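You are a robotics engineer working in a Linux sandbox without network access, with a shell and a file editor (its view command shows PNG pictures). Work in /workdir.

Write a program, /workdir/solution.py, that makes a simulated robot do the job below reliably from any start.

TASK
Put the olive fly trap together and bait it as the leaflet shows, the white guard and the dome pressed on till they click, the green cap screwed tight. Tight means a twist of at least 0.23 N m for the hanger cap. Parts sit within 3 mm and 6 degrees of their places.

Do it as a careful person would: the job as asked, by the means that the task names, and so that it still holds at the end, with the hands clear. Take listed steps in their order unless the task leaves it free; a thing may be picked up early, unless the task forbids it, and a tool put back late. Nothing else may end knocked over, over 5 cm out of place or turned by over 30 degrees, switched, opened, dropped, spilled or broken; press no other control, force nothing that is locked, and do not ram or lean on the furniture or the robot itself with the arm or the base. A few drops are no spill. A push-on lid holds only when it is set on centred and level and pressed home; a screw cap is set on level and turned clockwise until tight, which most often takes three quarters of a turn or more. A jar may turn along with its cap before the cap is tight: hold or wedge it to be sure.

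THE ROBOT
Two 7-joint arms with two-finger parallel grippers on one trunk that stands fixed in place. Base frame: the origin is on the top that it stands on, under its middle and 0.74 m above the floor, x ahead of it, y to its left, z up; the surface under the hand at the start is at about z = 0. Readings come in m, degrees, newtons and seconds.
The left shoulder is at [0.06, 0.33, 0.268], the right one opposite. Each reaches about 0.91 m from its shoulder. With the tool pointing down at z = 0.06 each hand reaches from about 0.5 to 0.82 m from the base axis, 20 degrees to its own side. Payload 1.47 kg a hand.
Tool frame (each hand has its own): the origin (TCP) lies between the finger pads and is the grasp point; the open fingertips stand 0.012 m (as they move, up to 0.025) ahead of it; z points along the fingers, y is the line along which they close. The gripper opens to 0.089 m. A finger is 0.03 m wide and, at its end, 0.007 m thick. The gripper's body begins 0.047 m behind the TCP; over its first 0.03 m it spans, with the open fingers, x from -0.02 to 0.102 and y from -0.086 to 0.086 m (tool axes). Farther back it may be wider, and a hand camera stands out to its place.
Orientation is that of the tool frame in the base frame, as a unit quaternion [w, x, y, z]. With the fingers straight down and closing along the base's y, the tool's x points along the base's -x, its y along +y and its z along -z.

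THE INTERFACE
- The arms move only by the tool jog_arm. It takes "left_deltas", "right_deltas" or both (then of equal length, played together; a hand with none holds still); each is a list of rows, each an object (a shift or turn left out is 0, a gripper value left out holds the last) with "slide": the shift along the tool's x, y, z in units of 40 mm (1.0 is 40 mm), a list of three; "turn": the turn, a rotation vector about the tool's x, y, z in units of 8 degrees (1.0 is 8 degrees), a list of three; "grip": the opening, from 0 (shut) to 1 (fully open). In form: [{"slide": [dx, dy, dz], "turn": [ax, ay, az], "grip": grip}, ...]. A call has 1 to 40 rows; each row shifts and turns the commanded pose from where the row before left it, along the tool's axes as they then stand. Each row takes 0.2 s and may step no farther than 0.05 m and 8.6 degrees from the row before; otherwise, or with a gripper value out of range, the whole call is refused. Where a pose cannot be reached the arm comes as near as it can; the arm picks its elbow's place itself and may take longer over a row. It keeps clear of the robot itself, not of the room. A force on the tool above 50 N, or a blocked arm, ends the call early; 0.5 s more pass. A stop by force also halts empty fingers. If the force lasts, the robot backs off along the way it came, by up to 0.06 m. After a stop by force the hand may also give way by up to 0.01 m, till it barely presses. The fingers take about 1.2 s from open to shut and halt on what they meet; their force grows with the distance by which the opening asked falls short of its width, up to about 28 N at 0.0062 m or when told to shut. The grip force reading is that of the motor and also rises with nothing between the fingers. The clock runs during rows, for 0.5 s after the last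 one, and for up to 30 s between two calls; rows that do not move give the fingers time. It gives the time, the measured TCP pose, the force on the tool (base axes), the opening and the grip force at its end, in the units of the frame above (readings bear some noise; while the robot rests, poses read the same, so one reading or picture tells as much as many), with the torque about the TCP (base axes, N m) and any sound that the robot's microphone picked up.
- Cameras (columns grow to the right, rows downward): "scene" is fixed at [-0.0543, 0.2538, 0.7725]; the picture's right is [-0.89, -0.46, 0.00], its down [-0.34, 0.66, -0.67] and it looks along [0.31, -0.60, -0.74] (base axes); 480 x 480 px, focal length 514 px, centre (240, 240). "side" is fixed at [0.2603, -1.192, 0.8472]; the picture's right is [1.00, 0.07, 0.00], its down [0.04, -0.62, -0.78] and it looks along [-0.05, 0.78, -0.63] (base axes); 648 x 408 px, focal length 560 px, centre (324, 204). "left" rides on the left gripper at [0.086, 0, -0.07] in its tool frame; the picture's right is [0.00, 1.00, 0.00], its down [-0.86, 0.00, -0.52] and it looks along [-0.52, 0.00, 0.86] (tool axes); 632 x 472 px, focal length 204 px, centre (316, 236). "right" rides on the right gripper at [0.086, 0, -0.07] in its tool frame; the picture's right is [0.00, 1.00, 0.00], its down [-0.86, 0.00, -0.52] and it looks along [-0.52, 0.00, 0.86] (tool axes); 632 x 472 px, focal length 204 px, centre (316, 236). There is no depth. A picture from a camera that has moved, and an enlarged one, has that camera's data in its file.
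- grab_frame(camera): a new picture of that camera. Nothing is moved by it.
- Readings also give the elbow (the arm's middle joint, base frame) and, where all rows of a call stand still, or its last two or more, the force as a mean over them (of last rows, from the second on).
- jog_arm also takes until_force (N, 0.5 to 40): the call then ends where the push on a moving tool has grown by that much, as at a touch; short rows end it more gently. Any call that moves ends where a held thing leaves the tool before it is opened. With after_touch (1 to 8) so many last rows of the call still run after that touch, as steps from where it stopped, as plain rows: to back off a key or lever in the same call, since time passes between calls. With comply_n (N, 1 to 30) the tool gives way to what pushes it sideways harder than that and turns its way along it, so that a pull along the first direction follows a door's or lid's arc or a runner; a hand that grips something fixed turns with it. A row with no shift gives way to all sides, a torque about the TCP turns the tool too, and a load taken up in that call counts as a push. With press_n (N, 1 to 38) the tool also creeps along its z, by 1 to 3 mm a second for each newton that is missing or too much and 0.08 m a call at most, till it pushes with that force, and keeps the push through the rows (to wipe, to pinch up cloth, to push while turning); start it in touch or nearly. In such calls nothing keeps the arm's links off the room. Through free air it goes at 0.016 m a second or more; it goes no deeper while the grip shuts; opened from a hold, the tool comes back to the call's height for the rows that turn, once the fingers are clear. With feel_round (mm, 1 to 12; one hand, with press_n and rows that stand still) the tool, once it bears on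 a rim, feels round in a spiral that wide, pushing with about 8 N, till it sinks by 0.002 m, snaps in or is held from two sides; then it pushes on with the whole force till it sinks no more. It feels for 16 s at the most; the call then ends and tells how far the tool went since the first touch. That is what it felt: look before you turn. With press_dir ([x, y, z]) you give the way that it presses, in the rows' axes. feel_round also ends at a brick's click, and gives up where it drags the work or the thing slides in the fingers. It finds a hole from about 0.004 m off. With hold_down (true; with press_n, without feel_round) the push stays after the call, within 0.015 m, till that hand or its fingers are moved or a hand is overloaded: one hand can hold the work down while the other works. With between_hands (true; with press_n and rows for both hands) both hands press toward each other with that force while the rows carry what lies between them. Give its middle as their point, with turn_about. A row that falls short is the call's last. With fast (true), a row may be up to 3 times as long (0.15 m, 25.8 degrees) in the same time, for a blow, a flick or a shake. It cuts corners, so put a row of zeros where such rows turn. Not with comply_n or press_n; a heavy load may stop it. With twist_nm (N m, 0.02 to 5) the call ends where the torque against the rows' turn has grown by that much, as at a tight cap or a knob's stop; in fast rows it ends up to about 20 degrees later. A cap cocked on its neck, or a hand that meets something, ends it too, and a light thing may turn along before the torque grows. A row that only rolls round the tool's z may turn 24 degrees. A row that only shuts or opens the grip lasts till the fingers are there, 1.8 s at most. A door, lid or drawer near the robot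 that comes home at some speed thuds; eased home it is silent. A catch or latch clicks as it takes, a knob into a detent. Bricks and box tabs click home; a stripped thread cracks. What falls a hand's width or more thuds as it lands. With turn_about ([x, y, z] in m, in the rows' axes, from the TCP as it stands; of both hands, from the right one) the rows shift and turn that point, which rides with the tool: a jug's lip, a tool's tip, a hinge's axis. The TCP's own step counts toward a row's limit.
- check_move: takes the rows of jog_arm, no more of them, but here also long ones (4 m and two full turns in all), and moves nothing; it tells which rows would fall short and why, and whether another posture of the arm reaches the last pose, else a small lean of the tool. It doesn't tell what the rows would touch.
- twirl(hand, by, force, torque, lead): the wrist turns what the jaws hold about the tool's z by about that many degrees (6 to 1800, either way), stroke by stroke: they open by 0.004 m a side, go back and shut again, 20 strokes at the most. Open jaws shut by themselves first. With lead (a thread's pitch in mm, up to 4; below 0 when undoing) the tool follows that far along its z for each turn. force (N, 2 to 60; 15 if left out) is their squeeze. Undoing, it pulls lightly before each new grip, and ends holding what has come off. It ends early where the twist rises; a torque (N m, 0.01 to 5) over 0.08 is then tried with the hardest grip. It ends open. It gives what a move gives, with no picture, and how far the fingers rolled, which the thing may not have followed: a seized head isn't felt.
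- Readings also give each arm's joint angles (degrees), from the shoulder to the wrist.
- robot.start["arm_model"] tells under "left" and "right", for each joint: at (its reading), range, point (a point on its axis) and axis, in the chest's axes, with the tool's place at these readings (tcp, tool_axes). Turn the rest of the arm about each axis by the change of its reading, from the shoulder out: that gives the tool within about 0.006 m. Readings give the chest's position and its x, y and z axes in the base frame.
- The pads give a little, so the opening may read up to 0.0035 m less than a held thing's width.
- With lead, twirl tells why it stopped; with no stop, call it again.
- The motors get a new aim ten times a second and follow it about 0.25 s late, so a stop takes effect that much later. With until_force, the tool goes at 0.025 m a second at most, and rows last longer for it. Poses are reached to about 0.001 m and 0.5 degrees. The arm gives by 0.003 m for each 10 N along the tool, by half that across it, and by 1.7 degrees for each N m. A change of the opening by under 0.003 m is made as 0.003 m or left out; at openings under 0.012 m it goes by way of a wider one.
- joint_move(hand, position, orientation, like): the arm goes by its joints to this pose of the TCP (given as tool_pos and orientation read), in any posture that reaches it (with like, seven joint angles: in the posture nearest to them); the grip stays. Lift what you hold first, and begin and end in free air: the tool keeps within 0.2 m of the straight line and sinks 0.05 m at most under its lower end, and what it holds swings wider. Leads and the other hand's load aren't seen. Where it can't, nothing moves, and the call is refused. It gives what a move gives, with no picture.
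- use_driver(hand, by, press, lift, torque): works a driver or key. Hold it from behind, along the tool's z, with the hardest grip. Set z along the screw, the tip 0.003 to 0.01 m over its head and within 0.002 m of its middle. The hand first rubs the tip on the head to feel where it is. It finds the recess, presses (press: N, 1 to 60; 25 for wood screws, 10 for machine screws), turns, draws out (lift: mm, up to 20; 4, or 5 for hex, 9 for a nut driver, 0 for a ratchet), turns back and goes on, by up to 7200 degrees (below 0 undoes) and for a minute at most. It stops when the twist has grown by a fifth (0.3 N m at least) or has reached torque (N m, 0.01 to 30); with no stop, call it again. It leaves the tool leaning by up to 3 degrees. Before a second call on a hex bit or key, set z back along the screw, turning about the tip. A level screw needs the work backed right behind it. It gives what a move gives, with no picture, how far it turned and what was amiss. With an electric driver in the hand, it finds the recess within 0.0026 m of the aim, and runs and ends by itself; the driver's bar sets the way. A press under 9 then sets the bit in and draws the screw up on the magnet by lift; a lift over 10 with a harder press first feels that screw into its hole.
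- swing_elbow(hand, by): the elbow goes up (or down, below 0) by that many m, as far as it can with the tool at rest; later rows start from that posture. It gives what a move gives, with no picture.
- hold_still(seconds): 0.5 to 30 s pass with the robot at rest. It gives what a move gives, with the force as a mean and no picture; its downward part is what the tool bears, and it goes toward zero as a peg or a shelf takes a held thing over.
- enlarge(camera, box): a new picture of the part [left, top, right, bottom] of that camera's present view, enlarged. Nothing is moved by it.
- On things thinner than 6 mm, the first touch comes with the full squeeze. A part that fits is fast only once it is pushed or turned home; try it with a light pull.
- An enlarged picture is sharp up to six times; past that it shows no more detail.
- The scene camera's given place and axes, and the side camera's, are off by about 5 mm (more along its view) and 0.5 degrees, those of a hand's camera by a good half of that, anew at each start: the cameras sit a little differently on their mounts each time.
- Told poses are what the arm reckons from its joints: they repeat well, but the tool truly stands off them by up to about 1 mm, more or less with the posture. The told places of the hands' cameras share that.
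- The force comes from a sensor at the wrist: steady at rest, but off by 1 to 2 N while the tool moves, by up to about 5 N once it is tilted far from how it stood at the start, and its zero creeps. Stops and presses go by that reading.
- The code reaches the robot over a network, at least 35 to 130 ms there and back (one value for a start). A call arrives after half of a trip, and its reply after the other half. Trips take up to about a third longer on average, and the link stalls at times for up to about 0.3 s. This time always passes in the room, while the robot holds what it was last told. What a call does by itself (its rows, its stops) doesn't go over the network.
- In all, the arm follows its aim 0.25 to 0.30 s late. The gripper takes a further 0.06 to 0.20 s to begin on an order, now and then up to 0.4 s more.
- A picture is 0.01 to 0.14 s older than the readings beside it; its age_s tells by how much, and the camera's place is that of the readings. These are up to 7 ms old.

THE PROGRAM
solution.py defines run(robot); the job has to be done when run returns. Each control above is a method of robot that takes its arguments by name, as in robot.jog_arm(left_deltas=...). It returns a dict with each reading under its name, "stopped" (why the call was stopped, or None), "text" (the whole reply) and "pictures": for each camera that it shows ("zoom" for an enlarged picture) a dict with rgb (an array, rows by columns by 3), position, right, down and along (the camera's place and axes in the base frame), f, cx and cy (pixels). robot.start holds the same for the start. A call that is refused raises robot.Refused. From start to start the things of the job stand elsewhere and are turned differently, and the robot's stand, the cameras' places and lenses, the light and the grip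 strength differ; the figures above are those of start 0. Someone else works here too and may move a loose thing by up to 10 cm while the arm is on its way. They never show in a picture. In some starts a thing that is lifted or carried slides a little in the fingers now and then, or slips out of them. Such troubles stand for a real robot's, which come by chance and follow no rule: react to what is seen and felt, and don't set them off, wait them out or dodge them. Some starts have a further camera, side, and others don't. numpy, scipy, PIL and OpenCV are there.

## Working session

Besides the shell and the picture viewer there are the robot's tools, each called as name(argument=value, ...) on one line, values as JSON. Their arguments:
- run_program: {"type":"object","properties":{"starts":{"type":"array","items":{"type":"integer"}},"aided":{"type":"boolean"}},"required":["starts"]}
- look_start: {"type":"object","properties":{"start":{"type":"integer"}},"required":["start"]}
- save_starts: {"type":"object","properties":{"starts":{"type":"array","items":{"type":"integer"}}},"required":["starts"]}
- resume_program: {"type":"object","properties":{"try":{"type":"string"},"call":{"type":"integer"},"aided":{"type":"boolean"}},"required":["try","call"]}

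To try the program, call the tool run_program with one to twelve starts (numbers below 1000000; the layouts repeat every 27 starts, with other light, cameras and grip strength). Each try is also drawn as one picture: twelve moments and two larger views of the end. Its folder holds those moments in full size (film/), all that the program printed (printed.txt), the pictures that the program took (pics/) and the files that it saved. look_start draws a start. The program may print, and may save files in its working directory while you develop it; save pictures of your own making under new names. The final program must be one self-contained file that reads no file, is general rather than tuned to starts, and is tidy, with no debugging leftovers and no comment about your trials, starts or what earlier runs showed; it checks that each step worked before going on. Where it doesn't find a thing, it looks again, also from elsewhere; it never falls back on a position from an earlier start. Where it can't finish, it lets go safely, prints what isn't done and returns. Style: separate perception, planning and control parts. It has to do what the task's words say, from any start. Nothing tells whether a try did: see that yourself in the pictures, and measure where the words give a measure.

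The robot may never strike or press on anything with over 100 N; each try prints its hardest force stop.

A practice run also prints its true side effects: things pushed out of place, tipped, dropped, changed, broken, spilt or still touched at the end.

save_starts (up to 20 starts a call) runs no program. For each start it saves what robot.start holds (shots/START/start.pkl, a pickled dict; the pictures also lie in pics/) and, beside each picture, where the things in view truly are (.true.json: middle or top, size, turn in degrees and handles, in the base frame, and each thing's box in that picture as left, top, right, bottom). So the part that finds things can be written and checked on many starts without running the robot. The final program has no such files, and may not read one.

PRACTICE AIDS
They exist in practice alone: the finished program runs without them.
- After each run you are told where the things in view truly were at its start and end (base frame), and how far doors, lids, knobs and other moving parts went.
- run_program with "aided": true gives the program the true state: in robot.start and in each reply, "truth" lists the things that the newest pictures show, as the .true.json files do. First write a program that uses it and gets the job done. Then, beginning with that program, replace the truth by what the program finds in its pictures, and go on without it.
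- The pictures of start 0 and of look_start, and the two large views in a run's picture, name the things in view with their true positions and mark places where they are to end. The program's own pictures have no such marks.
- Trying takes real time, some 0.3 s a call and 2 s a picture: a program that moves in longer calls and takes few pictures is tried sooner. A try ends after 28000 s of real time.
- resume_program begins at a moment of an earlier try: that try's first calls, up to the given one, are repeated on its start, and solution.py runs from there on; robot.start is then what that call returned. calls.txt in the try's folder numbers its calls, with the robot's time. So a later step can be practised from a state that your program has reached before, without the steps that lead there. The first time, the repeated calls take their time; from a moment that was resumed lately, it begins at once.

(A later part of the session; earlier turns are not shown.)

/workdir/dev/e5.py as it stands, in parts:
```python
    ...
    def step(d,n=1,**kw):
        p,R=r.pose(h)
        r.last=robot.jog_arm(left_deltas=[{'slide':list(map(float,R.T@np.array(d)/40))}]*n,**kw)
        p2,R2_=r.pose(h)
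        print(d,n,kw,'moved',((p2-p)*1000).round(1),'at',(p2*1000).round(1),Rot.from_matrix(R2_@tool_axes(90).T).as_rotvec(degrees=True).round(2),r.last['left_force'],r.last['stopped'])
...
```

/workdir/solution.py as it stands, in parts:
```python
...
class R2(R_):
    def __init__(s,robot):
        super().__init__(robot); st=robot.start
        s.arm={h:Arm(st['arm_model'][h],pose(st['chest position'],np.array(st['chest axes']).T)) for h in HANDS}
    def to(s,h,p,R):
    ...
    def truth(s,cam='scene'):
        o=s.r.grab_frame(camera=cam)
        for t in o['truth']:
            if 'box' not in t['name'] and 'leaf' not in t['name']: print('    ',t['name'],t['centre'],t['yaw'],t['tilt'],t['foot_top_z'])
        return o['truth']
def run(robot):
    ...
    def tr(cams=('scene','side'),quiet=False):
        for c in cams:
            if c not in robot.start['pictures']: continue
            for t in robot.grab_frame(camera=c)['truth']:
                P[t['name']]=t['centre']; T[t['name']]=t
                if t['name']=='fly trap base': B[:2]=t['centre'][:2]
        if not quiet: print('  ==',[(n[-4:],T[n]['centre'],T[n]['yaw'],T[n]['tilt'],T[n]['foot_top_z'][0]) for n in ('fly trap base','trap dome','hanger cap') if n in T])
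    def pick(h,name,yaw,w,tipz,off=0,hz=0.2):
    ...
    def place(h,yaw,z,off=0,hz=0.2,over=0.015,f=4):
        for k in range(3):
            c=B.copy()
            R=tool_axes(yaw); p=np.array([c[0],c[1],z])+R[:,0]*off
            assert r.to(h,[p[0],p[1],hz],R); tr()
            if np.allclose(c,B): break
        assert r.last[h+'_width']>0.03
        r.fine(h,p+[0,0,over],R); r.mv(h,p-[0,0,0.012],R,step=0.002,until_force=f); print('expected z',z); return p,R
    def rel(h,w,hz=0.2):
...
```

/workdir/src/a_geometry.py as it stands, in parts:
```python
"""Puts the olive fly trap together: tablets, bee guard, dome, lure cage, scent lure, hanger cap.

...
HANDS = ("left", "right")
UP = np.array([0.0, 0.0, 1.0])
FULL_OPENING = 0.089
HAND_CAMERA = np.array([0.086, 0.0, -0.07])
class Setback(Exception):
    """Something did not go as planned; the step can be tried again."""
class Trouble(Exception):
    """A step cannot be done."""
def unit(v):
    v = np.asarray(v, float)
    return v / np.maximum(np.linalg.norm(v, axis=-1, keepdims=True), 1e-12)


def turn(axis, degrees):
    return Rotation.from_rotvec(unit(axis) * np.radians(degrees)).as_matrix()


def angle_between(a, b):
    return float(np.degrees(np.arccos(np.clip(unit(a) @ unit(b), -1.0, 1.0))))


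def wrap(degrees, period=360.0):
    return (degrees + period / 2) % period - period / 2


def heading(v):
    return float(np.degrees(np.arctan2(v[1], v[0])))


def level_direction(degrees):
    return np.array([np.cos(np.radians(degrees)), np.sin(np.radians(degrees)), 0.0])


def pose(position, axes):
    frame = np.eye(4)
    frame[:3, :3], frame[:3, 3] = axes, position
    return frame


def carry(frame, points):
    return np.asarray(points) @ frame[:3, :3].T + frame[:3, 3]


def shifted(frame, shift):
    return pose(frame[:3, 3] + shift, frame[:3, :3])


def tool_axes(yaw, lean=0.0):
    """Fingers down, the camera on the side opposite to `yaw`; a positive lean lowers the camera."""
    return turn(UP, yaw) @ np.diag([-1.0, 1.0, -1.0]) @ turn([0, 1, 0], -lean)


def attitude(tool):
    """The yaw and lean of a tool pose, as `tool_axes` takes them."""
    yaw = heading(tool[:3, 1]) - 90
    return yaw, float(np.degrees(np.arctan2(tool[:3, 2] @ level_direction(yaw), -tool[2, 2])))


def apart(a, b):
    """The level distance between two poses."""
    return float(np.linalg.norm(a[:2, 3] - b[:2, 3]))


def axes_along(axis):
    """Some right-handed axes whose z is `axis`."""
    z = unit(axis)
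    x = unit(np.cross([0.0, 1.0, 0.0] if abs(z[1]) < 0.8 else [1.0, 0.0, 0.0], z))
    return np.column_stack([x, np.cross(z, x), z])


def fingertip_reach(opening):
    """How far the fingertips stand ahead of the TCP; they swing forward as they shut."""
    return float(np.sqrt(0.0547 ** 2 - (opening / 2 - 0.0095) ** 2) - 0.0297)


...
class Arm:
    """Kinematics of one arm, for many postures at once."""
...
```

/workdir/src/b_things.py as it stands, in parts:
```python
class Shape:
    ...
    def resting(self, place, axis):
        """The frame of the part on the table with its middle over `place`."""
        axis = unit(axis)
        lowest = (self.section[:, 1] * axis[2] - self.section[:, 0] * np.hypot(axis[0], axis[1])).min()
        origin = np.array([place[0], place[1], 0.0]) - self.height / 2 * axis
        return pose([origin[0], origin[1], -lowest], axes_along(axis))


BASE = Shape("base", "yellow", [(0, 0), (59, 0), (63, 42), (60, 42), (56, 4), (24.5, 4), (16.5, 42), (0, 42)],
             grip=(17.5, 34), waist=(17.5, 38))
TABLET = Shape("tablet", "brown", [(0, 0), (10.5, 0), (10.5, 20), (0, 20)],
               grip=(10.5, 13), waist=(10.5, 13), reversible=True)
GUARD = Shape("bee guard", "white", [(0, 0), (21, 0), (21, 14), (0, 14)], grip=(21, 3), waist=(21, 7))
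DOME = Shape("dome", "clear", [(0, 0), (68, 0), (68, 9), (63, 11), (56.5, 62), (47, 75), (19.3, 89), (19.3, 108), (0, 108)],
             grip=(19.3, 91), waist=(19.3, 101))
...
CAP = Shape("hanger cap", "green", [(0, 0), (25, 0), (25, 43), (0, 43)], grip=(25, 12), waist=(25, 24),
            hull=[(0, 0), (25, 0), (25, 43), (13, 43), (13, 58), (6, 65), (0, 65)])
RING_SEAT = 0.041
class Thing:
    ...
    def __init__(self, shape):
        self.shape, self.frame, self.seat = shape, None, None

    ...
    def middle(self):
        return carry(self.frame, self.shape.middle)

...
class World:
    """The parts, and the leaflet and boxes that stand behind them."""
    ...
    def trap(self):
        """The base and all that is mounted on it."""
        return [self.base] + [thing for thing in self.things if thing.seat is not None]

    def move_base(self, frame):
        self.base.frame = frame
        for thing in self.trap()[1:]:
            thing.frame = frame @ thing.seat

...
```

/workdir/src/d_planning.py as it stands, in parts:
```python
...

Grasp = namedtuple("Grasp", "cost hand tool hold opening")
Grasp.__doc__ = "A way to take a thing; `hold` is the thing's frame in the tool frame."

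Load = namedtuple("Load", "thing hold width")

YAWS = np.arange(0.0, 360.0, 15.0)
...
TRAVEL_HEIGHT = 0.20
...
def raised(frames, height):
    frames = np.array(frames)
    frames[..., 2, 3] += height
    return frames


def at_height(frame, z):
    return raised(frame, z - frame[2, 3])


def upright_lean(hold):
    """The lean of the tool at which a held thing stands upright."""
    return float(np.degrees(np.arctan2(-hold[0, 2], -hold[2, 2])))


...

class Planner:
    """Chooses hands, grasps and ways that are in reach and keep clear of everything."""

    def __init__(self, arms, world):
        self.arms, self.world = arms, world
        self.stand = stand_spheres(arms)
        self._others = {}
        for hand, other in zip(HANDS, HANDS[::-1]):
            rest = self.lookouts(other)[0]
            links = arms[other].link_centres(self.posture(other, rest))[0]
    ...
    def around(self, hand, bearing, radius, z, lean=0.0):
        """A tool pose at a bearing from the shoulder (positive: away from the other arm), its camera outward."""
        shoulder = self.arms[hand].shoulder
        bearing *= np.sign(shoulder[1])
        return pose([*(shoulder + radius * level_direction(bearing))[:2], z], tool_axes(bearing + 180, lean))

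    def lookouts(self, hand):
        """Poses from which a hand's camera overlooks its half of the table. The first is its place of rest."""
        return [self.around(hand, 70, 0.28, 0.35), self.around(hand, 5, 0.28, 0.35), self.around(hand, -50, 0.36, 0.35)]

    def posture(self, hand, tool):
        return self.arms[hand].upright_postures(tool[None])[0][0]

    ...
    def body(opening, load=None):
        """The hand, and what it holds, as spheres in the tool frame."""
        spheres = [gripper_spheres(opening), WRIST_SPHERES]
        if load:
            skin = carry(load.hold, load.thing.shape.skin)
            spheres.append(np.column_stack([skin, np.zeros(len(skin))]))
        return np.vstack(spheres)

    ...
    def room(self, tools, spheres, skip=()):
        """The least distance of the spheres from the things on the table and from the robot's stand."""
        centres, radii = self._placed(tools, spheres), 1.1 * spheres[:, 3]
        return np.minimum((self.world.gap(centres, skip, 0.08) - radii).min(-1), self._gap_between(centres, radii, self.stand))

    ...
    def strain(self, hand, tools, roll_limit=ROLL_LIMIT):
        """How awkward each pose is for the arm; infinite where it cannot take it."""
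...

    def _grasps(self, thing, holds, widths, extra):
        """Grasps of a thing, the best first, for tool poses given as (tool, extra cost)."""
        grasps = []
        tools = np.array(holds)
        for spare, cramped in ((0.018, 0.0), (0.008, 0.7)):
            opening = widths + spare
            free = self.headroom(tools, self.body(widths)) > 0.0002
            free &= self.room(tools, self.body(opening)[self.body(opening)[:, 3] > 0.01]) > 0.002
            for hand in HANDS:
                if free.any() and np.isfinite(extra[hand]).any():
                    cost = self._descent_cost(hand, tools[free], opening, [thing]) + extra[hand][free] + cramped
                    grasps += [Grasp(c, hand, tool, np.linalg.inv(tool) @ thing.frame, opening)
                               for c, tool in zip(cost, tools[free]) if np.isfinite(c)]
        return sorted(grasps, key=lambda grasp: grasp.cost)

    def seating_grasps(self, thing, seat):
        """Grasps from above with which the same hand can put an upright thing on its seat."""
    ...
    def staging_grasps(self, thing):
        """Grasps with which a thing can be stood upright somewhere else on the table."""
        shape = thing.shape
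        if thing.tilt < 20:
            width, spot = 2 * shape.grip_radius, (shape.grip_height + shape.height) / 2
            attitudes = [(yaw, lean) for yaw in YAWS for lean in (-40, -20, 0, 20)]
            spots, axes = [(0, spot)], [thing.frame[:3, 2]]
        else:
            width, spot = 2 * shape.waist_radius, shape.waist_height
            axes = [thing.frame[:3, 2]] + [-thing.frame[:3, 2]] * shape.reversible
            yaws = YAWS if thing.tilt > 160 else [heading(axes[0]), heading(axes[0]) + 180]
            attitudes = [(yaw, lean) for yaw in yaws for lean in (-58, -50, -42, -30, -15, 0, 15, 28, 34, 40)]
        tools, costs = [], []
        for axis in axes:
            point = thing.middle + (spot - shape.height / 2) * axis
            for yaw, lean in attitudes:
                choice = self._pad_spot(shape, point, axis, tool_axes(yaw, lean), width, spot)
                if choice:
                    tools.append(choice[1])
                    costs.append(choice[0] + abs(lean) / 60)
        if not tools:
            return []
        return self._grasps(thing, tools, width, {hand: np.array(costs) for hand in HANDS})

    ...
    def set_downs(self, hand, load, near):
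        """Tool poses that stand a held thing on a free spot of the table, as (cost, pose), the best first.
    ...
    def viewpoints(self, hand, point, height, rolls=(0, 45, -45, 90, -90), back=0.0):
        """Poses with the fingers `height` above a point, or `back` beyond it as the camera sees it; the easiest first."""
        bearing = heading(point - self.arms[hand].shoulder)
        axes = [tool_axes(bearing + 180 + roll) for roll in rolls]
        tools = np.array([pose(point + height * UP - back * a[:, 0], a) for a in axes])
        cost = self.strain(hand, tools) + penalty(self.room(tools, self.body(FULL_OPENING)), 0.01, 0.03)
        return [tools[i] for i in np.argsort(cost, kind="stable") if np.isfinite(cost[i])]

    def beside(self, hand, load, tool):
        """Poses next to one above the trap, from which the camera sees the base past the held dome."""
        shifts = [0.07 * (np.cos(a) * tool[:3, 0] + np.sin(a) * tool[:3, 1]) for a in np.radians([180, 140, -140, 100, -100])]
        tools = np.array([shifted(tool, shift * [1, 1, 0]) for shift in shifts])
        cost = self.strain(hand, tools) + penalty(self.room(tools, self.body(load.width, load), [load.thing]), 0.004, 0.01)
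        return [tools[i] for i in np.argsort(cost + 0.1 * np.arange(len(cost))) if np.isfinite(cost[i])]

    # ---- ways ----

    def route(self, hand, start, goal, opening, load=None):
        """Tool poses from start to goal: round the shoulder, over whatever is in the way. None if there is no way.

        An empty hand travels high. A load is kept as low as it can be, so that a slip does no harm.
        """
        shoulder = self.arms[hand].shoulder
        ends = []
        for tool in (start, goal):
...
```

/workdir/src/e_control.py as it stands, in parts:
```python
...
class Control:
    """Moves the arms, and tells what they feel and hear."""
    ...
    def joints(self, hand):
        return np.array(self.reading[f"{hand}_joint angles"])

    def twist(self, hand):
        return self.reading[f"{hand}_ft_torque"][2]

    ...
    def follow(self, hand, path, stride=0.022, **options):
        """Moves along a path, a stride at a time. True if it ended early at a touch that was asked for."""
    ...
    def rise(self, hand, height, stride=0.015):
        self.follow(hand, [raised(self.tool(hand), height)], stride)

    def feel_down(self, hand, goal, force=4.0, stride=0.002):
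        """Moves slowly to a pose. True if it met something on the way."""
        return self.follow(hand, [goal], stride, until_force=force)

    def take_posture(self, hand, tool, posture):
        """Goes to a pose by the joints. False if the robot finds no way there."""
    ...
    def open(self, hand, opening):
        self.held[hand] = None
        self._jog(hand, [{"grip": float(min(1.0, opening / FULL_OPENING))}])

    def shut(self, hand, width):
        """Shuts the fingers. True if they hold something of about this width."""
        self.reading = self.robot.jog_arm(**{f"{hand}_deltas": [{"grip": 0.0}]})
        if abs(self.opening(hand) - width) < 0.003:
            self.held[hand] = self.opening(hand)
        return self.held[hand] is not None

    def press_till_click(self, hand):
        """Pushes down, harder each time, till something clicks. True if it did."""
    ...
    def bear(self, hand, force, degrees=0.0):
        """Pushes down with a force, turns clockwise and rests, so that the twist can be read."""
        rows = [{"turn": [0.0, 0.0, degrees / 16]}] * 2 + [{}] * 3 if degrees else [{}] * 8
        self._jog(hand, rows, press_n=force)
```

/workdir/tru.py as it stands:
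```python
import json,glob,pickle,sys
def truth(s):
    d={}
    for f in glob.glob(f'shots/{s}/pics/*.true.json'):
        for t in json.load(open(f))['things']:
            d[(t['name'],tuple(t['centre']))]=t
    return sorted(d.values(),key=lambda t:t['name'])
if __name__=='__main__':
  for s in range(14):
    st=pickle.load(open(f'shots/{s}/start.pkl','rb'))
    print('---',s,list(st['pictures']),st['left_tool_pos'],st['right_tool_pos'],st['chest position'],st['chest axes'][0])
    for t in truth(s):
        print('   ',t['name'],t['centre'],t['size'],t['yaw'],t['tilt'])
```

```bash
cd /workdir; python - <<'EOF'
s=open('src/d_planning.py').read()
s=s.replace('''class Planner:
''','''def hold_of(thing, tool):
    """A thing's frame in the tool frame once the jaws have centred it."""
    seen = np.linalg.inv(tool) @ thing.frame
    axis = unit(seen[:3, 2] * [1, 0, 1])
    if thing.shape.reversible and axis[2] > 0:
        axis = -axis
    return pose(carry(seen, thing.shape.middle) * [1, 0, 1] - thing.shape.height / 2 * axis, axes_along(axis))


def follow_thing(tool, was, thing):
    """A tool pose at a thing, moved along with the thing from the frame where it was."""
    before = carry(was, thing.shape.middle)
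    spin = wrap(heading(thing.frame[:3, 2]) - heading(was[:3, 2]), 180) if 45 < thing.tilt < 135 else 0.0
    return pose(thing.middle + turn(UP, spin) @ (tool[:3, 3] - before), turn(UP, spin) @ tool[:3, :3])


class Planner:
''')
s=s.replace("Grasp(c, hand, tool, np.linalg.inv(tool) @ thing.frame, opening)","Grasp(c, hand, tool, width, opening)")
s=s.replace('''Grasp = namedtuple("Grasp", "cost hand tool hold opening")
Grasp.__doc__ = "A way to take a thing; `hold` is the thing's frame in the tool frame."

Load = namedtuple("Load", "thing hold width")
''','''Grasp = namedtuple("Grasp", "cost hand tool width opening")
Load = namedtuple("Load", "thing hold width")  # hold: the thing's frame in the tool frame
''')
s=s.replace('''    def _grasps(self, thing, holds, widths, extra):
        """Grasps of a thing, the best first, for tool poses given as (tool, extra cost)."""
        grasps = []
        tools = np.array(holds)
''','''    def _grasps(self, thing, tools, width, extra):
        """Those of the tool poses that will do as grasps, the best first. `extra` holds further costs for each hand."""
        grasps, tools = [], np.array(tools)
''').replace("widths","width")
s=s.replace('''            spots, axes = [(0, spot)], [thing.frame[:3, 2]]
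''','''            axes = [thing.frame[:3, 2]]
''')
s=s.replace('''    # ---- ways ----
''','''    def roll_range(self, hand, tool, skip):
        """How far the tool may be rolled from this pose: (back, on), clockwise from above counting as positive."""
        roll = wrap(attitude(tool)[0] - heading(tool[:3, 3] - self.arms[hand].shoulder) - 180)
        turns = np.arange(roll - 100, roll + 101, 10)
        tools = np.array([pose(tool[:3, 3], tool[:3, :3] @ turn(UP, degrees)) for degrees in turns])
        blocked = turns[~np.isfinite(self.strain(hand, tools)) | (self.room(tools, self.body(0.064), skip) < 0.008)]
        return max([turns[0] - 10, *blocked[blocked < 0]]) + 10, min([turns[-1] + 10, *blocked[blocked > 0]]) - 10

    # ---- ways ----
''')
open('src/d_planning.py','w').write(s)
EOF
cat > src/f_job.py <<'EOF'


# ======================================================================================
# The job
# ======================================================================================

# Heights of a part's lower end over the table: where it meets what takes it, where the hand aims to
# leave it, the highest at which it has found its way in, and where it sits in the end.
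Step = namedtuple("Step", "thing across entry aim accept home")

TRIES = 12
TIGHT, TIGHT_ENOUGH = 0.33, 0.27
NUDGES = [(0, 0), (0, 0), (0.8, 0), (-0.8, 0), (0, 0.8), (0, -0.8), (1.6, 0), (-1.6, 0)]


def seat_of(step):
    return pose([step.across, 0.0, step.home], np.eye(3))


class Job:
    """The steps of the leaflet, each checked before the next."""

    def __init__(self, robot):
        start = robot.start
        chest = pose(start["chest position"], np.array(start["chest axes"]).T)
        arms = {hand: Arm(start["arm_model"][hand], chest) for hand in HANDS}
        self.world = world = World()
        self.control = Control(robot)
        self.planner = Planner(arms, world)
        self.eyes = Eyes(robot, self.control, arms, world)
        self.hand = self.load = None
        self.steps = [Step(world.tablets[0], RING_SEAT, 0.010, 0.002, 0.0083, 0.004),
                      Step(world.tablets[1], -RING_SEAT, 0.010, 0.002, 0.0083, 0.004),
                      Step(world.guard, 0.0, 0.042, 0.030, 0.0365, 0.033),
                      Step(world.dome, 0.0, 0.042, 0.027, 0.034, 0.030),
                      Step(world.cage, 0.0, 0.138, 0.101, 0.112, 0.104),
                      Step(world.lure, 0.0, 0.151, 0.120, 0.135, 0.108),
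                      Step(world.cap, 0.0, 0.141, 0.128, 0.1345, 0.126)]

    def run(self):
        try:
            self.retry("looking the table over", self.survey)
            while self.steps:
                self.retry(self.steps[0].thing.shape.name, lambda: self.mount(self.steps[0]))
                self.steps.pop(0)
        except Trouble as trouble:
            print(f"Stopped: {trouble}. Not done: {', '.join(step.thing.shape.name for step in self.steps)}.")
        self.withdraw()
        if not self.steps:
            print("The trap is put together and baited.")

    def retry(self, name, action):
        """Repeats an action till it reports that it is done."""
        for _ in range(TRIES):
            try:
                if action():
                    return
            except Setback as setback:
                print(f"{name}: {setback}")
                self.regain()
        raise Trouble(f"{name} did not work out")

    # ---- getting about ----

    @property
    def tool(self):
        return self.control.tool(self.hand)

    def way_to(self, goal, then=(), opening=None):
        """A route to a pose that the robot can follow, as well as the poses after it; or None."""
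        path = self.planner.route(self.hand, self.tool, goal, opening or self.control.opening(self.hand), self.load)
        return path if path and self.control.can_follow(self.hand, [*path, *then]) else None

    def travel(self, *goals):
        """Goes to the first of the poses to which there is a way."""
        for goal in goals:
            path = self.way_to(goal)
            if path:
                self.control.follow(self.hand, path)
                return
        raise Setback("there is no way there")

    def straighten(self):
        """Puts the elbow back on top, if it has wandered."""
        posture = self.planner.posture(self.hand, self.tool)
        if np.abs(self.control.joints(self.hand) - posture).max() > 25 and self.tool[2, 3] > TRAVEL_HEIGHT - 0.01:
            self.control.take_posture(self.hand, self.tool, posture)

    def rest(self):
        if self.hand:
            goal = self.planner.lookouts(self.hand)[0]
            if not self.way_to(goal):
                self.lift_to(0.33)
                if not self.control.take_posture(self.hand, goal, self.planner.posture(self.hand, goal)):
                    raise Setback("the arm finds no way back")
            else:
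                self.travel(goal)
                self.straighten()
            self.hand = None

    def use(self, hand):
        if hand != self.hand:
            self.rest()
            self.hand = hand

    def lift_to(self, z):
        for goal in (z, (z + self.tool[2, 3]) / 2):
            if goal > self.tool[2, 3] + 0.002 and self.control.can_follow(self.hand, [at_height(self.tool, goal)]):
                self.control.rise(self.hand, goal - self.tool[2, 3])
                return

    def regain(self):
        """After a setback: notes what was lost and gets the hand into free air."""
        if self.hand is None:
            return
        try:
            if self.load and not self.control.held[self.hand]:
                self.eyes.lose(self.load.thing, self.tool[:3, 3])
                self.load = None
            if self.load:
                self.control.rise(self.hand, 0.015)
            else:
                self.lift_to(max(TRAVEL_HEIGHT, self.tool[2, 3] + 0.03))
                self.straighten()
        except Setback as setback:
            print(f"backing off: {setback}")

    def withdraw(self):
        """Puts down what is held and takes the hands clear."""
        for _ in range(3):
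            try:
                if self.load:
                    self.set_down()
                self.rest()
                return
            except Setback as setback:
                print(f"withdrawing: {setback}")
                self.regain()

    # ---- looking ----

    def survey(self):
        """Takes both arms to their places of rest, finds the parts and learns how the hand cameras sit."""
        for self.hand in HANDS:
            self.lift_to(0.35)
        waiting = sorted(HANDS, key=lambda hand: -abs(self.control.tool(hand)[1, 3]))
        self.hand = None
        for hand in waiting * 2:
            goal = self.planner.lookouts(hand)[0]
            if hand in waiting and self.control.take_posture(hand, goal, self.planner.posture(hand, goal)):
                waiting = [other for other in waiting if other != hand]
        if waiting:
            raise Setback("the arms find no way to their places of rest")
        views = []
        for hand in HANDS:
            self.use(hand)
            for lookout in self.planner.lookouts(hand):
                self.control.follow(hand, self.planner.route(hand, self.tool, lookout, FULL_OPENING) or [], 0.03)
                views.append(self.eyes.wide(hand))
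        self.eyes.take_stock(views)
        for hand in HANDS[::-1]:
            self.calibrate(hand)
        return True

    def calibrate(self, hand):
        """Looks at the base from three sides, which shows where the hand's camera truly sits."""
        base = self.world.base
        self.find(base)
        if not self.planner.viewpoints(hand, base.middle, 0.09):
            return
        self.use(hand)
        self.control.open(hand, FULL_OPENING)
        views = []
        for rolls in ((90, 65, 40), (0, 20, -20), (-90, -65, -40)):
            for _ in range(3):
                poses = [tool for height in (0.09, 0.14) for tool in self.planner.viewpoints(hand, base.middle, height, rolls)]
                path = next(filter(None, map(self.way_to, poses)), None)
                if not path:
                    break
                self.control.follow(hand, path)
                if not self.eyes.watch_trap(hand):
                    views.append(self.eyes.last_view)
                    break
                views = []
        self.eyes.calibrate(hand, views)

    def find(self, thing):
        """Makes sure that it is known where a thing is, looking from one place after another."""
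        if thing.frame is not None:
            return
        for hand in sorted(HANDS, key=lambda hand: hand != self.hand):
            self.use(hand)
            near = self.planner.viewpoints(hand, thing.last_place * [1, 1, 0], 0.27, back=0.03)[:2] if thing.last_place is not None else []
            for lookout in near + self.planner.lookouts(hand)[::-1] + self.planner.further_lookouts(hand):
                path = self.way_to(lookout)
                if path:
                    self.control.follow(hand, path)
                    self.eyes.glance(hand)
                    if thing.frame is not None:
                        return
        raise Trouble(f"the {thing.shape.name} is nowhere to be seen")

    # ---- taking and leaving things ----

    def mount(self, step):
        """One go at a step. False if the thing only got to a better place on the table."""
        if not self.load:
            self.find(self.world.base)
            self.find(step.thing)
            self.pick(step)
        if not self.insert(step):
            self.set_down()
            return False
        if step.thing.shape is CAP:
            self.screw_tight(step)
        self.let_go(0.0045 if step.thing.shape is TABLET else 0.012)
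        step.thing.frame = self.world.base.frame @ seat_of(step)
        if step.thing.shape in (GUARD, DOME):
            self.press_home(step)
        self.check(step)
        return True

    def choose_grasp(self, step):
        """The best grasp that the robot can carry out, with the route to the pose above it."""
        thing = step.thing
        for plan in (lambda: self.planner.seating_grasps(thing, seat_of(step)), lambda: self.planner.staging_grasps(thing)):
            grasps = plan()
            for hand in dict.fromkeys(grasp.hand for grasp in grasps):
                self.use(hand)
                for grasp in [grasp for grasp in grasps if grasp.hand == hand][:10]:
                    above = at_height(grasp.tool, max(TRAVEL_HEIGHT, grasp.tool[2, 3] + 0.07))
                    path = self.way_to(above, [grasp.tool], grasp.opening)
                    if path:
                        return grasp, path
        raise Setback("no hand can take it where it is")

    def pick(self, step):
        thing = step.thing
        grasp, path = self.choose_grasp(step)
        hand, was = grasp.hand, thing.frame
        self.control.open(hand, grasp.opening)
        self.control.follow(hand, path)
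        self.straighten()
        if self.eyes.glance(hand, thing):
            raise Setback("things are not where they were")
        hover = at_height(grasp.tool, max(grasp.tool[2, 3] + 0.035, thing.middle[2] + thing.shape.top / 2 + 0.04))
        self.control.follow(hand, [follow_thing(hover, was, thing)])
        if self.eyes.watch(hand, thing):
            raise Setback("it is not where it was")
        self.control.follow(hand, [follow_thing(raised(hover, -0.005), was, thing)])
        if self.control.feel_down(hand, follow_thing(grasp.tool, was, thing), stride=0.004):
            raise Setback("the fingers met something")
        if self.eyes.watch(hand, thing):
            raise Setback("it is not where it was")
        goal = follow_thing(grasp.tool, was, thing)
        if np.linalg.norm(goal[:3, 3] - self.tool[:3, 3]) > 0.0008:
            self.control.follow(hand, [goal])
        if not self.control.shut(hand, grasp.width):
            self.control.open(hand, max(grasp.opening, self.control.opening(hand) + 0.008))
            raise Setback("the fingers did not close on it as they should")
        self.load = Load(thing, hold_of(thing, self.tool), grasp.width)
        thing.frame = None
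        self.eyes.note_hold(hand, self.load)

    def let_go(self, spare):
        self.control.open(self.hand, self.load.width + spare)
        self.load = None

    def review_load(self):
        self.load = self.load._replace(hold=self.eyes.hold(self.hand, self.load))

    def set_down(self):
        """Stands what is held on a free spot of the table."""
        hand, thing = self.hand, self.load.thing
        for _, tool in self.planner.set_downs(hand, self.load, self.tool[:3, 3])[:15]:
            path = self.way_to(raised(tool, 0.015), [tool])
            if path:
                break
        else:
            raise Setback("there is no spot to put it down on")
        self.control.follow(hand, path)
        self.review_load()
        lean = np.clip(upright_lean(self.load.hold), -60, 42)
        self.control.follow(hand, [pose(self.tool[:3, 3], tool_axes(attitude(tool)[0], lean))])
        self.control.feel_down(hand, raised(self.tool, -0.03))
        frame = thing.shape.resting(carry(self.tool @ self.load.hold, thing.shape.middle), UP)
        self.let_go(0.012)
        thing.frame = frame
        self.lift_to(TRAVEL_HEIGHT)

    # ---- putting things together ----

    def seating_pose(self, step, yaw):
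        """The tool pose, at about this yaw, that brings what is held over its seat; None if it is not held fit for that."""
        placings = self.planner.placings(self.hand, self.load, seat_of(step))
        return min((tool for _, tool in placings), key=lambda tool: abs(wrap(attitude(tool)[0] - yaw)), default=None)

    def line_up(self, step):
        """Brings what is held over its seat, and returns the pose that would seat it; None if that cannot be done."""
        hand = self.hand
        above = max(thing.frame[2, 3] + thing.shape.top for thing in self.world.trap()) + 0.012 - step.home
        for _ in range(4):
            placings = [tool for _, tool in self.planner.placings(hand, self.load, seat_of(step))[:8]]
            tool = next((tool for tool in placings if self.way_to(raised(tool, above), [tool])), None)
            if tool is None:
                return None
            yaw = attitude(tool)[0]
            if step.thing.shape is DOME:
                self.travel(*self.planner.beside(hand, self.load, raised(tool, above)))
            else:
                self.travel(raised(tool, above))
            self.review_load()
            if not self.eyes.watch_trap(hand, self.load):
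                tool = self.seating_pose(step, yaw)
                if tool is not None:
                    self.control.follow(hand, [raised(tool, above)], 0.012)
                return tool
        raise Setback("the trap does not stay where it is")

    def insert(self, step):
        """Lowers what is held into its seat, feeling for the way in. False if it is not held fit for that."""
        hand = self.hand
        for nudge in NUDGES:
            tool = self.line_up(step)
            if tool is None:
                return False
            tool = shifted(tool, tool[:3, :2] @ nudge * [0.001, 0.001, 0])
            for height, stride in ((step.entry + 0.006, 0.004), (step.entry + 0.002, 0.002), (step.aim, 0.002)):
                if self.control.feel_down(hand, raised(tool, height - step.home), stride=stride):
                    break
            if (self.tool @ self.load.hold)[2, 3] < step.accept:
                return True
            self.control.rise(hand, 0.01)
        raise Setback("it does not go in")

    def press_home(self, step):
        """Presses the part that was just let go down with the fingertips, till it clicks."""
        hand, opening = self.hand, 0.025
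        top = step.home + step.thing.shape.height + fingertip_reach(opening)
        goal = pose([*self.axis[:2], top], tool_axes(attitude(self.tool)[0]))
        self.control.follow(hand, [at_height(self.tool, top + 0.012)], 0.012)
        self.control.open(hand, opening)
        self.control.follow(hand, [raised(goal, 0.008)])
        self.control.feel_down(hand, raised(goal, -0.004), force=3)
        if abs(self.tool[2, 3] - top) > 0.004 or not self.control.press_till_click(hand):
            raise Setback("it did not click")

    def regrip_cap(self, z):
        """Lets go of the cap, turns back as far as there is room and grips it again, with the TCP at about this height."""
        hand, load = self.hand, self.load
        axis = (self.tool @ load.hold)[:3, 3]
        self.let_go(0.011)
        goal = pose([*axis[:2], z], tool_axes(attitude(self.tool)[0]))
        self.control.follow(hand, [at_height(goal, max(z, self.tool[2, 3]) + 0.006)])
        self.control.roll(hand, self.planner.roll_range(hand, goal, self.world.trap())[0] - 0.01, 22)
        self.control.feel_down(hand, pose(goal[:3, 3], tool_axes(attitude(self.tool)[0])), stride=0.004)
        if not self.control.shut(hand, load.width):
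            self.control.open(hand, load.width + 0.012)
            raise Setback("the cap is not between the fingers")
        self.load = load._replace(hold=pose([0, 0, self.tool[2, 3] - axis[2]], tool_axes(0)))

    def screw_tight(self, step):
        """Runs the cap down its thread, then tightens it, pushing hard enough to keep the trap from turning along."""
        hand = self.hand
        light_grip = step.home + CAP.grip_height + 0.003 + fingertip_reach(self.load.width)
        for _ in range(8):
            stroke = self.planner.roll_range(hand, self.tool, self.world.trap())[1]
            if stroke > 10 and self.control.roll(hand, stroke, 16, press_n=11, twist_nm=0.11):
                break
            self.regrip_cap(light_grip)
        for force in (30, 36, 36):
            self.regrip_cap(step.home + CAP.top - 0.046)
            self.control.bear(hand, force)
            slack, twists = self.control.twist(hand), []
            for _ in range(10):
                self.control.bear(hand, force, 5.0)
                twists.append(self.control.twist(hand) - max(slack, 0.0))
                if len(twists) > 1 and min(twists[-2:]) > TIGHT:
                    break
            if np.mean(twists[-2:]) > TIGHT_ENOUGH:
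                print(f"The cap took a twist of {np.mean(twists[-2:]):.2f} N m.")
                return
        raise Trouble("the cap does not get tight")

    def check(self, step):
        """Looks whether a part sits where it belongs."""
        thing = step.thing
        self.control.follow(self.hand, [at_height(self.tool, step.home + thing.shape.top + 0.055)], 0.012)
        if not self.eyes.sits(self.hand, thing, seat_of(step)):
            raise Setback("it does not sit in its place")
        thing.seat = seat_of(step)


def run(robot):
    Job(robot).run()
EOF
python - <<'EOF'
s=open('/workdir/src/f_job.py').read()
s=s.replace('''        self.let_go(0.0045 if step.thing.shape is TABLET else 0.012)
        step.thing.frame = self.world.base.frame @ seat_of(step)
''','''        step.thing.frame = pose([*(self.tool @ self.load.hold)[:2, 3], step.home], np.eye(3))
        self.let_go(0.0045 if step.thing.shape is TABLET else 0.012)
''').replace("goal = pose([*self.axis[:2], top]","goal = pose([*step.thing.frame[:2, 3], top]")
open('/workdir/src/f_job.py','w').write(s)
s=open('/workdir/src/b_things.py').read()
s=s.replace("self.shape, self.frame, self.seat = shape, None, None","self.shape = shape\n        self.frame = self.seat = self.last_place = None")
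open('/workdir/src/b_things.py','w').write(s)
s=open('/workdir/src/d_planning.py').read()
s=s.replace('''    def posture(self, hand, tool):''','''    def further_lookouts(self, hand):
        """Poses for looking into the corners that the usual ones leave out."""
        return [self.around(hand, bearing, radius, 0.3, lean)
                for bearing, radius, lean in ((-75, 0.3, 10), (-25, 0.42, -15), (35, 0.42, -15), (95, 0.3, 10))]

    def posture(self, hand, tool):''')
open('/workdir/src/d_planning.py','w').write(s)
EOF
cat > dev/truth_eyes.py <<'EOF'


import pickle
LOG=[]
NAMES={'base':'fly trap base','tablet':'bait tablet','bee guard':'bee guard','dome':'trap dome','lure cage':'lure cage','scent lure':'scent lure','hanger cap':'hanger cap'}
class Eyes:
    def __init__(s,robot,control,arms,world):
        s.robot,s.control,s.arms,s.world=robot,control,arms,world; s.truth=robot.start['truth']; s.last_view=None
    def _rec(s,tag,hand,rep,key,**kw):
        p=dict(rep['pictures'][key]); p['png']=cv2.imencode('.png',p.pop('rgb'))[1]
        LOG.append(dict(tag=tag,hand=hand,pic=p,truth=rep['truth'],tools={h:s.control.tool(h) for h in HANDS},openings={h:s.control.opening(h) for h in HANDS},joints={h:s.control.joints(h) for h in HANDS},
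            frames=[None if t.frame is None else t.frame.copy() for t in s.world.things],seated=[t.seat is not None for t in s.world.things],**kw))
        s.truth=rep['truth']; return rep['truth']
    def wide(s,hand,tag='survey'):
        return s._rec(tag,hand,s.robot.grab_frame(camera=hand),hand)
    def close(s,hand,X,rad,tag,**kw):
        T=s.control.tool(hand); R=T[:3,:3]; c=carry(T,HAND_CAMERA)
        al=R@np.array([-0.5166,0,0.8562]); dn=R@np.array([-0.8562,0,-0.5166]); rt=R[:,1]
        d=np.array(X)-c; z=d@al; f=204
        u=316+f*(d@rt)/z; v=236+f*(d@dn)/z; hh=min(236,max(40,f*rad/z)); hw=hh*632/472
        u=np.clip(u,hw,632-hw); v=np.clip(v,hh,472-hh)
        return s._rec(tag,hand,s.robot.enlarge(camera=hand,box=[int(b) for b in (u-hw,v-hh,u+hw,v+hh)]),'zoom',**kw)
    def _frame(s,t,shape):
        c=np.array(t['centre'],float)
        if shape is BASE: return pose([c[0],c[1],0],turn(UP,t['yaw']))
        if t['tilt']<30 or (t['tilt']>150 and shape.reversible): return pose([c[0],c[1],t['foot_top_z'][0]],np.eye(3))
        a=level_direction(t['yaw'])
        return shape.resting(c-a*(0.011 if shape is CAP else 0),a)
    def _update(s,truth,skip=None):
        moved=[]
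        for th in s.world.things:
            if th.seat is not None or th is skip: continue
            c=[t for t in truth if t['name']==NAMES[th.shape.name]]
            if th.shape is TABLET:
                o=[t for t in s.world.tablets if t is not th and t.frame is not None]
                if o: c=[t for t in c if np.linalg.norm(np.array(t['centre'])-o[0].middle)>0.015]
                if th.frame is not None: c.sort(key=lambda t:np.linalg.norm(np.array(t['centre'])-th.middle))
                if skip is not None and skip.shape is TABLET: continue
            if not c: continue
            f=s._frame(c[0],th.shape)
            if th.frame is None or apart(f,th.frame)>0.012: moved.append(th)
            if th is s.world.base:
                if th.frame is not None and abs(wrap(heading(f[:3,0])-heading(th.frame[:3,0])))>90: f=f@pose([0,0,0],turn(UP,180))
                s.world.move_base(f)
            else: th.frame=f
        return moved
    def take_stock(s,views):
        for tr in views:
            s._update(tr)
            for t in tr:
                if 'leaflet' in t['name'] or 'box' in t['name']:
                    c=t['centre']; a=level_direction(t['yaw']); n=np.array([a[1],-a[0],0]); n*=np.sign(n[0]); m=np.array(c)-n*t['size'][1]/2
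                    Y=s.world.ACROSS; on=np.abs(Y-m[1])<t['size'][0]/2
                    (s.world.leaflet_front if 'leaf' in t['name'] else s.world.box_front)[on]=(m[0]+(Y-m[1])*a[0]/a[1])[on]
    def glance(s,hand,thing=None): return s._update(s.wide(hand,'glance'))
    def watch(s,hand,thing): return thing in s._update(s.close(hand,thing.middle,thing.shape.extent+0.022,'watch',thing=s.world.things.index(thing)))
    def watch_trap(s,hand,load=None):
        top=max(t.frame[2,3]+t.shape.top for t in s.world.trap())
        return s.world.base in s._update(s.close(hand,s.world.base.frame[:3,3]+[0,0,top/2],0.095,'trap',load=load and (s.world.things.index(load.thing),load.hold)),load and load.thing)
    def calibrate(s,hand,views): pass
    def lose(s,thing,place): thing.frame=None; thing.last_place=place
    def _held(s,hand,load,tag):
        return s.close(hand,carry(s.control.tool(hand)@load.hold,load.thing.shape.middle),load.thing.shape.extent+0.015,tag,load=(s.world.things.index(load.thing),load.hold))
    def note_hold(s,hand,load): s._held(hand,load,'grip')
    def hold(s,hand,load):
        tr=s._held(hand,load,'held'); T=s.control.tool(hand); sh=load.thing.shape
        want=carry(T@load.hold,[0,0,sh.top/2])
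        c=min([t for t in tr if t['name']==NAMES[sh.name]],key=lambda t:np.linalg.norm(t['centre']-want))
        d=T[:3,:3].T@(c['centre']-want); print('   in hand',sh.name,(d*1000).round(1),'tilt',c['tilt'],'expected',round(angle_between((T@load.hold)[:3,2],UP),1))
        return shifted(load.hold,d*[1,0,1]) if np.linalg.norm(d)>0.002 else load.hold
    def sits(s,hand,thing,seat):
        top=max(t.frame[2,3]+t.shape.top for t in s.world.trap()+[thing])
        tr=s.close(hand,s.world.base.frame[:3,3]+[0,0,top/2],0.095,'sits',thing=s.world.things.index(thing)); s._update(tr)
        off=np.linalg.norm(thing.frame[:3,3]-(s.world.base.frame@seat)[:3,3]); print('   sits',thing.shape.name,round(off*1000,1),thing.tilt)
        return off<0.003 and thing.tilt<6
EOF
cat > dev/trace.py <<'EOF'


def _trace():
    import time
    note=Control._note
    def _note(self,hand,reading,feeling=False):
        import inspect
        names=[f.function for f in inspect.stack(0)[1:7] if f.function not in('_jog','follow','retry','<lambda>','mount','run','wrapper','<module>')]
        self.reading=reading
        T=self.tool(hand); y,l=attitude(T)
        print('  %6.1f %s %-28s p%s y%4.0f l%3.0f w%.1f F%s Tz%.2f q3 %.0f q7 %.0f %s %s'%(reading['time'],hand[0],'<'.join(names[:3]),(T[:3,3]*1000).round(1).tolist(),y,l,reading[hand+'_width']*1000,reading[hand+'_force'],reading[hand+'_ft_torque'][2],reading[hand+'_joint angles'][2],reading[hand+'_joint angles'][6],(reading.get('stopped') or '')[:90],{k:str(v)[:100] for k,v in reading.items() if k=='heard' or 'reach' in k} or ''))
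        return note(self,hand,reading,feeling)
    Control._note=_note
    cf=Control.can_follow
    def can_follow(self,hand,path):
        real=self.robot.check_move; got=[]
        class P:
            Refused=self.robot.Refused
            def check_move(s,**kw):
                r=real(**kw); got.append(r['text']); return r
        robot=self.robot; self.robot=P()
        try: ok=cf(self,hand,path)
        finally: self.robot=robot
        if not ok: print('   CANNOT',hand,path[-1][:3,3].round(3),np.round(attitude(path[-1])),(got or ['refused'])[0][:230].replace('\n',' '))
        return ok
    Control.can_follow=can_follow
_trace()
def run(robot):
    import time; t=time.time()
    try: Job(robot).run()
    finally:
        pickle.dump(dict(log=LOG,start={k:v for k,v in robot.start.items() if k!='pictures'}),open('log.pkl','wb')); print('real',round(time.time()-t),'cpu',round(time.process_time()),'pictures',len(LOG))
EOF
cat > mk_truth.sh <<'EOF'
cat src/a_geometry.py src/b_things.py src/d_planning.py src/e_control.py src/f_job.py dev/truth_eyes.py dev/trace.py > solution.py
EOF
sh mk_truth.sh; cat > t2.py <<'EOF'
import pickle,time,sys,numpy as np
from solution import *
from tru import truth
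class Rb:
    class Refused(Exception): pass
for s in map(int,sys.argv[1:]):
    r=Rb(); r.start=pickle.load(open(f'shots/{s}/start.pkl','rb')); r.start['truth']=truth(s)
    j=Job(r); j.eyes.take_stock([truth(s)]); P=j.planner
    print('---',s,[ (h,P.strain(h,np.array(P.lookouts(h)+P.further_lookouts(h))).round(1)) for h in HANDS] if s==0 else '')
    for st in j.steps:
        th=st.thing
        if th.frame is None: print('unknown',th.shape.name); continue
        t=time.time(); g=P.seating_grasps(th,seat_of(st)); t1=time.time()-t; kind='seat'
        if not g: g=P.staging_grasps(th); kind='STAGE'
        t2=time.time()-t
        if not g: print(th.shape.name,'NO GRASP',th.middle); continue
        b=g[0]; load=Load(th,hold_of(th,b.tool),b.width); t=time.time()
        pl=P.placings(b.hand,load,seat_of(st)) if kind=='seat' else P.set_downs(b.hand,load,b.tool[:3,3])
        t3=time.time()-t; t=time.time()
        rt=P.route(b.hand,b.tool,raised(pl[0][1],0.06 if kind=='seat' else 0.015),b.width,load) if pl else None
        print('%-11s'%th.shape.name,th.middle[:2].round(3),kind,len(g),b.hand,round(b.cost,2),np.round(attitude(b.tool)),round(b.opening-b.width,3),'| put',len(pl),pl and (round(pl[0][0],2),pl[0][1][:3,3].round(3),np.round(attitude(pl[0][1]))),'| route',rt and (len(rt),round(max(p[2,3] for p in rt),3)),'t %.1f %.1f %.1f %.1f'%(t1,t2,t3,time.time()-t))
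        th.seat=seat_of(st); j.world.move_base(j.world.base.frame)
EOF
python t2.py 0 1 2 3 2>&1 | sed 's/np.float64//g; s/array//g'
```

```text
--- 0 [('left', ([0., 0., 0., 0., 0., 0., 0.])), ('right', ([0., 0., 0., 0., 0., 0., 0.]))]
tablet      [ 0.2   -0.392] STAGE 8 right 0.95 [-210.   20.] 0.018 | put 240 ((0.67), ([ 0.145, -0.552,  0.031]), ([90., 20.])) | route (11, (0.092)) t 0.2 2.2 0.2 0.0
tablet      [ 0.157 -0.182] seat 34 left 1.36 [30.  0.] 0.018 | put 1 ((0.0), ([ 0.311, -0.15 ,  0.042]), ([-170.,    0.])) | route (18, (0.104)) t 0.1 0.1 0.0 0.1
bee guard   [ 0.274 -0.001] seat 64 left 0.0 [75.  0.] 0.018 | put 16 ((0.0), ([ 0.275, -0.156,  0.06 ]), ([45.,  0.])) | route (10, (0.12)) t 0.1 0.1 0.0 0.0
dome        [ 0.332 -0.349] seat 32 right 0.02 [-240.    0.] 0.018 | put 16 ((0.0), ([ 0.275, -0.156,  0.145]), ([-210.,    0.])) | route (13, (0.205)) t 0.1 0.1 0.0 0.1
lure cage   [ 0.411 -0.123] seat 66 left 0.0 [60.  0.] 0.018 | put 16 ((0.0), ([ 0.275, -0.156,  0.167]), ([90.,  0.])) | route (10, (0.227)) t 0.1 0.1 0.0 0.1
scent lure  [ 0.354 -0.051] seat 62 left 0.0 [90.  0.] 0.018 | put 16 ((0.0), ([ 0.275, -0.156,  0.167]), ([90.,  0.])) | route (9, (0.236)) t 0.1 0.1 0.0 0.1
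hanger cap  [ 0.24  -0.486] STAGE 4 right 0.57 [-173.   34.] 0.018 | put 2 ((2.45), ([ 0.364, -0.522,  0.033]), ([-210.,  -56.])) | route (11, (0.058)) t 0.0 0.1 0.1 0.0
--- 1 
tablet      [0.233 0.265] seat 4 right 2.04 [-210.    0.] 0.018 | put 1 ((0.0), ([0.331, 0.252, 0.042]), ([-134.,    0.])) | route (12, (0.104)) t 0.1 0.1 0.0 0.0
tablet      [0.306 0.483] seat 32 left 0.04 [-75.   0.] 0.018 | put 1 ((0.0), ([0.381, 0.304, 0.042]), ([-134.,    0.])) | route (12, (0.104)) t 0.1 0.1 0.0 0.0
bee guard   [0.334 0.125] seat 66 right 0.0 [-180.    0.] 0.018 | put 16 ((0.0), ([0.356, 0.278, 0.06 ]), ([-180.,    0.])) | route (10, (0.12)) t 0.1 0.1 0.0 0.0
dome        [0.126 0.118] seat 64 right 0.24 [-45.   0.] 0.018 | put 16 ((0.03), ([0.356, 0.278, 0.145]), ([-120.,    0.])) | route (17, (0.205)) t 0.1 0.1 0.0 0.2
lure cage   [0.359 0.535] seat 32 left 0.0 [-210.    0.] 0.018 | put 16 ((0.0), ([0.356, 0.278, 0.167]), ([-255.,    0.])) | route (16, (0.227)) t 0.1 0.1 0.0 0.1
scent lure  [0.234 0.152] seat 66 right 0.08 [-180.    0.] 0.018 | put 16 ((0.08), ([0.356, 0.278, 0.167]), ([-120.,    0.])) | route (11, (0.236)) t 0.1 0.1 0.0 0.1
hanger cap  [ 0.255 -0.222] STAGE 8 left 0.57 [-168.   34.] 0.018 | put 19 ((0.34), ([ 0.342, -0.219,  0.033]), ([-240.,  -56.])) | route (11, (0.058)) t 0.0 0.1 0.2 0.0
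--- 2 
tablet      [ 0.056 -0.231] STAGE 2 left 4.08 [-45.  20.] 0.018 | put 75 ((0.77), ([ 0.147, -0.199,  0.031]), ([-150.,   20.])) | route None t 0.1 1.9 0.2 0.3
tablet      [0.441 0.184] seat 84 left 0.0 [90.  0.] 0.018 | put 1 ((0.0), ([ 0.244, -0.07 ,  0.042]), ([-211.,    0.])) | route (19, (0.104)) t 0.1 0.1 0.0 0.1
bee guard   [0.344 0.048] seat 66 left 0.0 [75.  0.] 0.018 | put 16 ((0.0), ([ 0.213, -0.051,  0.06 ]), ([45.,  0.])) | route (11, (0.12)) t 0.1 0.1 0.0 0.1
dome        [ 0.278 -0.249] seat 64 left 0.12 [-195.    0.] 0.018 | put 16 ((0.0), ([ 0.213, -0.051,  0.145]), ([45.,  0.])) | route (15, (0.205)) t 0.1 0.1 0.0 0.1
lure cage   [0.292 0.18 ] seat 64 right 0.0 [-180.    0.] 0.018 | put 17 ((0.0), ([ 0.213, -0.051,  0.167]), ([-180.,    0.])) | route (15, (0.227)) t 0.1 0.1 0.0 0.1
scent lure  [ 0.385 -0.045] seat 64 left 0.0 [60.  0.] 0.018 | put 16 ((0.0), ([ 0.213, -0.051,  0.167]), ([45.,  0.])) | route (11, (0.236)) t 0.1 0.1 0.0 0.1
hanger cap NO GRASP [ 0.24301067 -0.40969066  0.025     ]
--- 3 
tablet      [ 0.392 -0.047] seat 92 left 0.0 [60.  0.] 0.018 | put 1 ((0.0), ([0.248, 0.04 , 0.042]), ([-174.,    0.])) | route (17, (0.104)) t 0.1 0.1 0.0 0.1
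tablet      [ 0.159 -0.112] seat 64 left 0.0 [-195.    0.] 0.018 | put 1 ((0.0), ([0.32 , 0.048, 0.042]), ([-174.,    0.])) | route (14, (0.116)) t 0.1 0.1 0.0 0.1
bee guard   [0.252 0.174] seat 64 right 0.0 [-120.    0.] 0.018 | put 17 ((0.0), ([0.284, 0.044, 0.06 ]), ([-180.,    0.])) | route (9, (0.12)) t 0.1 0.1 0.0 0.0
dome        [ 0.221 -0.323] STAGE 48 right 0.9 [-180.   20.] 0.018 | put 268 ((0.3), ([ 0.294, -0.326,  0.119]), ([-150.,   20.])) | route (6, (0.134)) t 0.1 2.1 0.1 0.0
lure cage   [0.156 0.096] seat 64 right 0.0 [-165.    0.] 0.018 | put 17 ((0.0), ([0.284, 0.044, 0.167]), ([-180.,    0.])) | route (9, (0.227)) t 0.1 0.1 0.0 0.1
scent lure  [ 0.213 -0.052] seat 60 left 0.0 [45.  0.] 0.018 | put 16 ((0.0), ([0.284, 0.044, 0.167]), ([-255.,    0.])) | route (8, (0.236)) t 0.1 0.1 0.0 0.1
hanger cap NO GRASP [ 0.08078391 -0.06748065  0.025     ]
```

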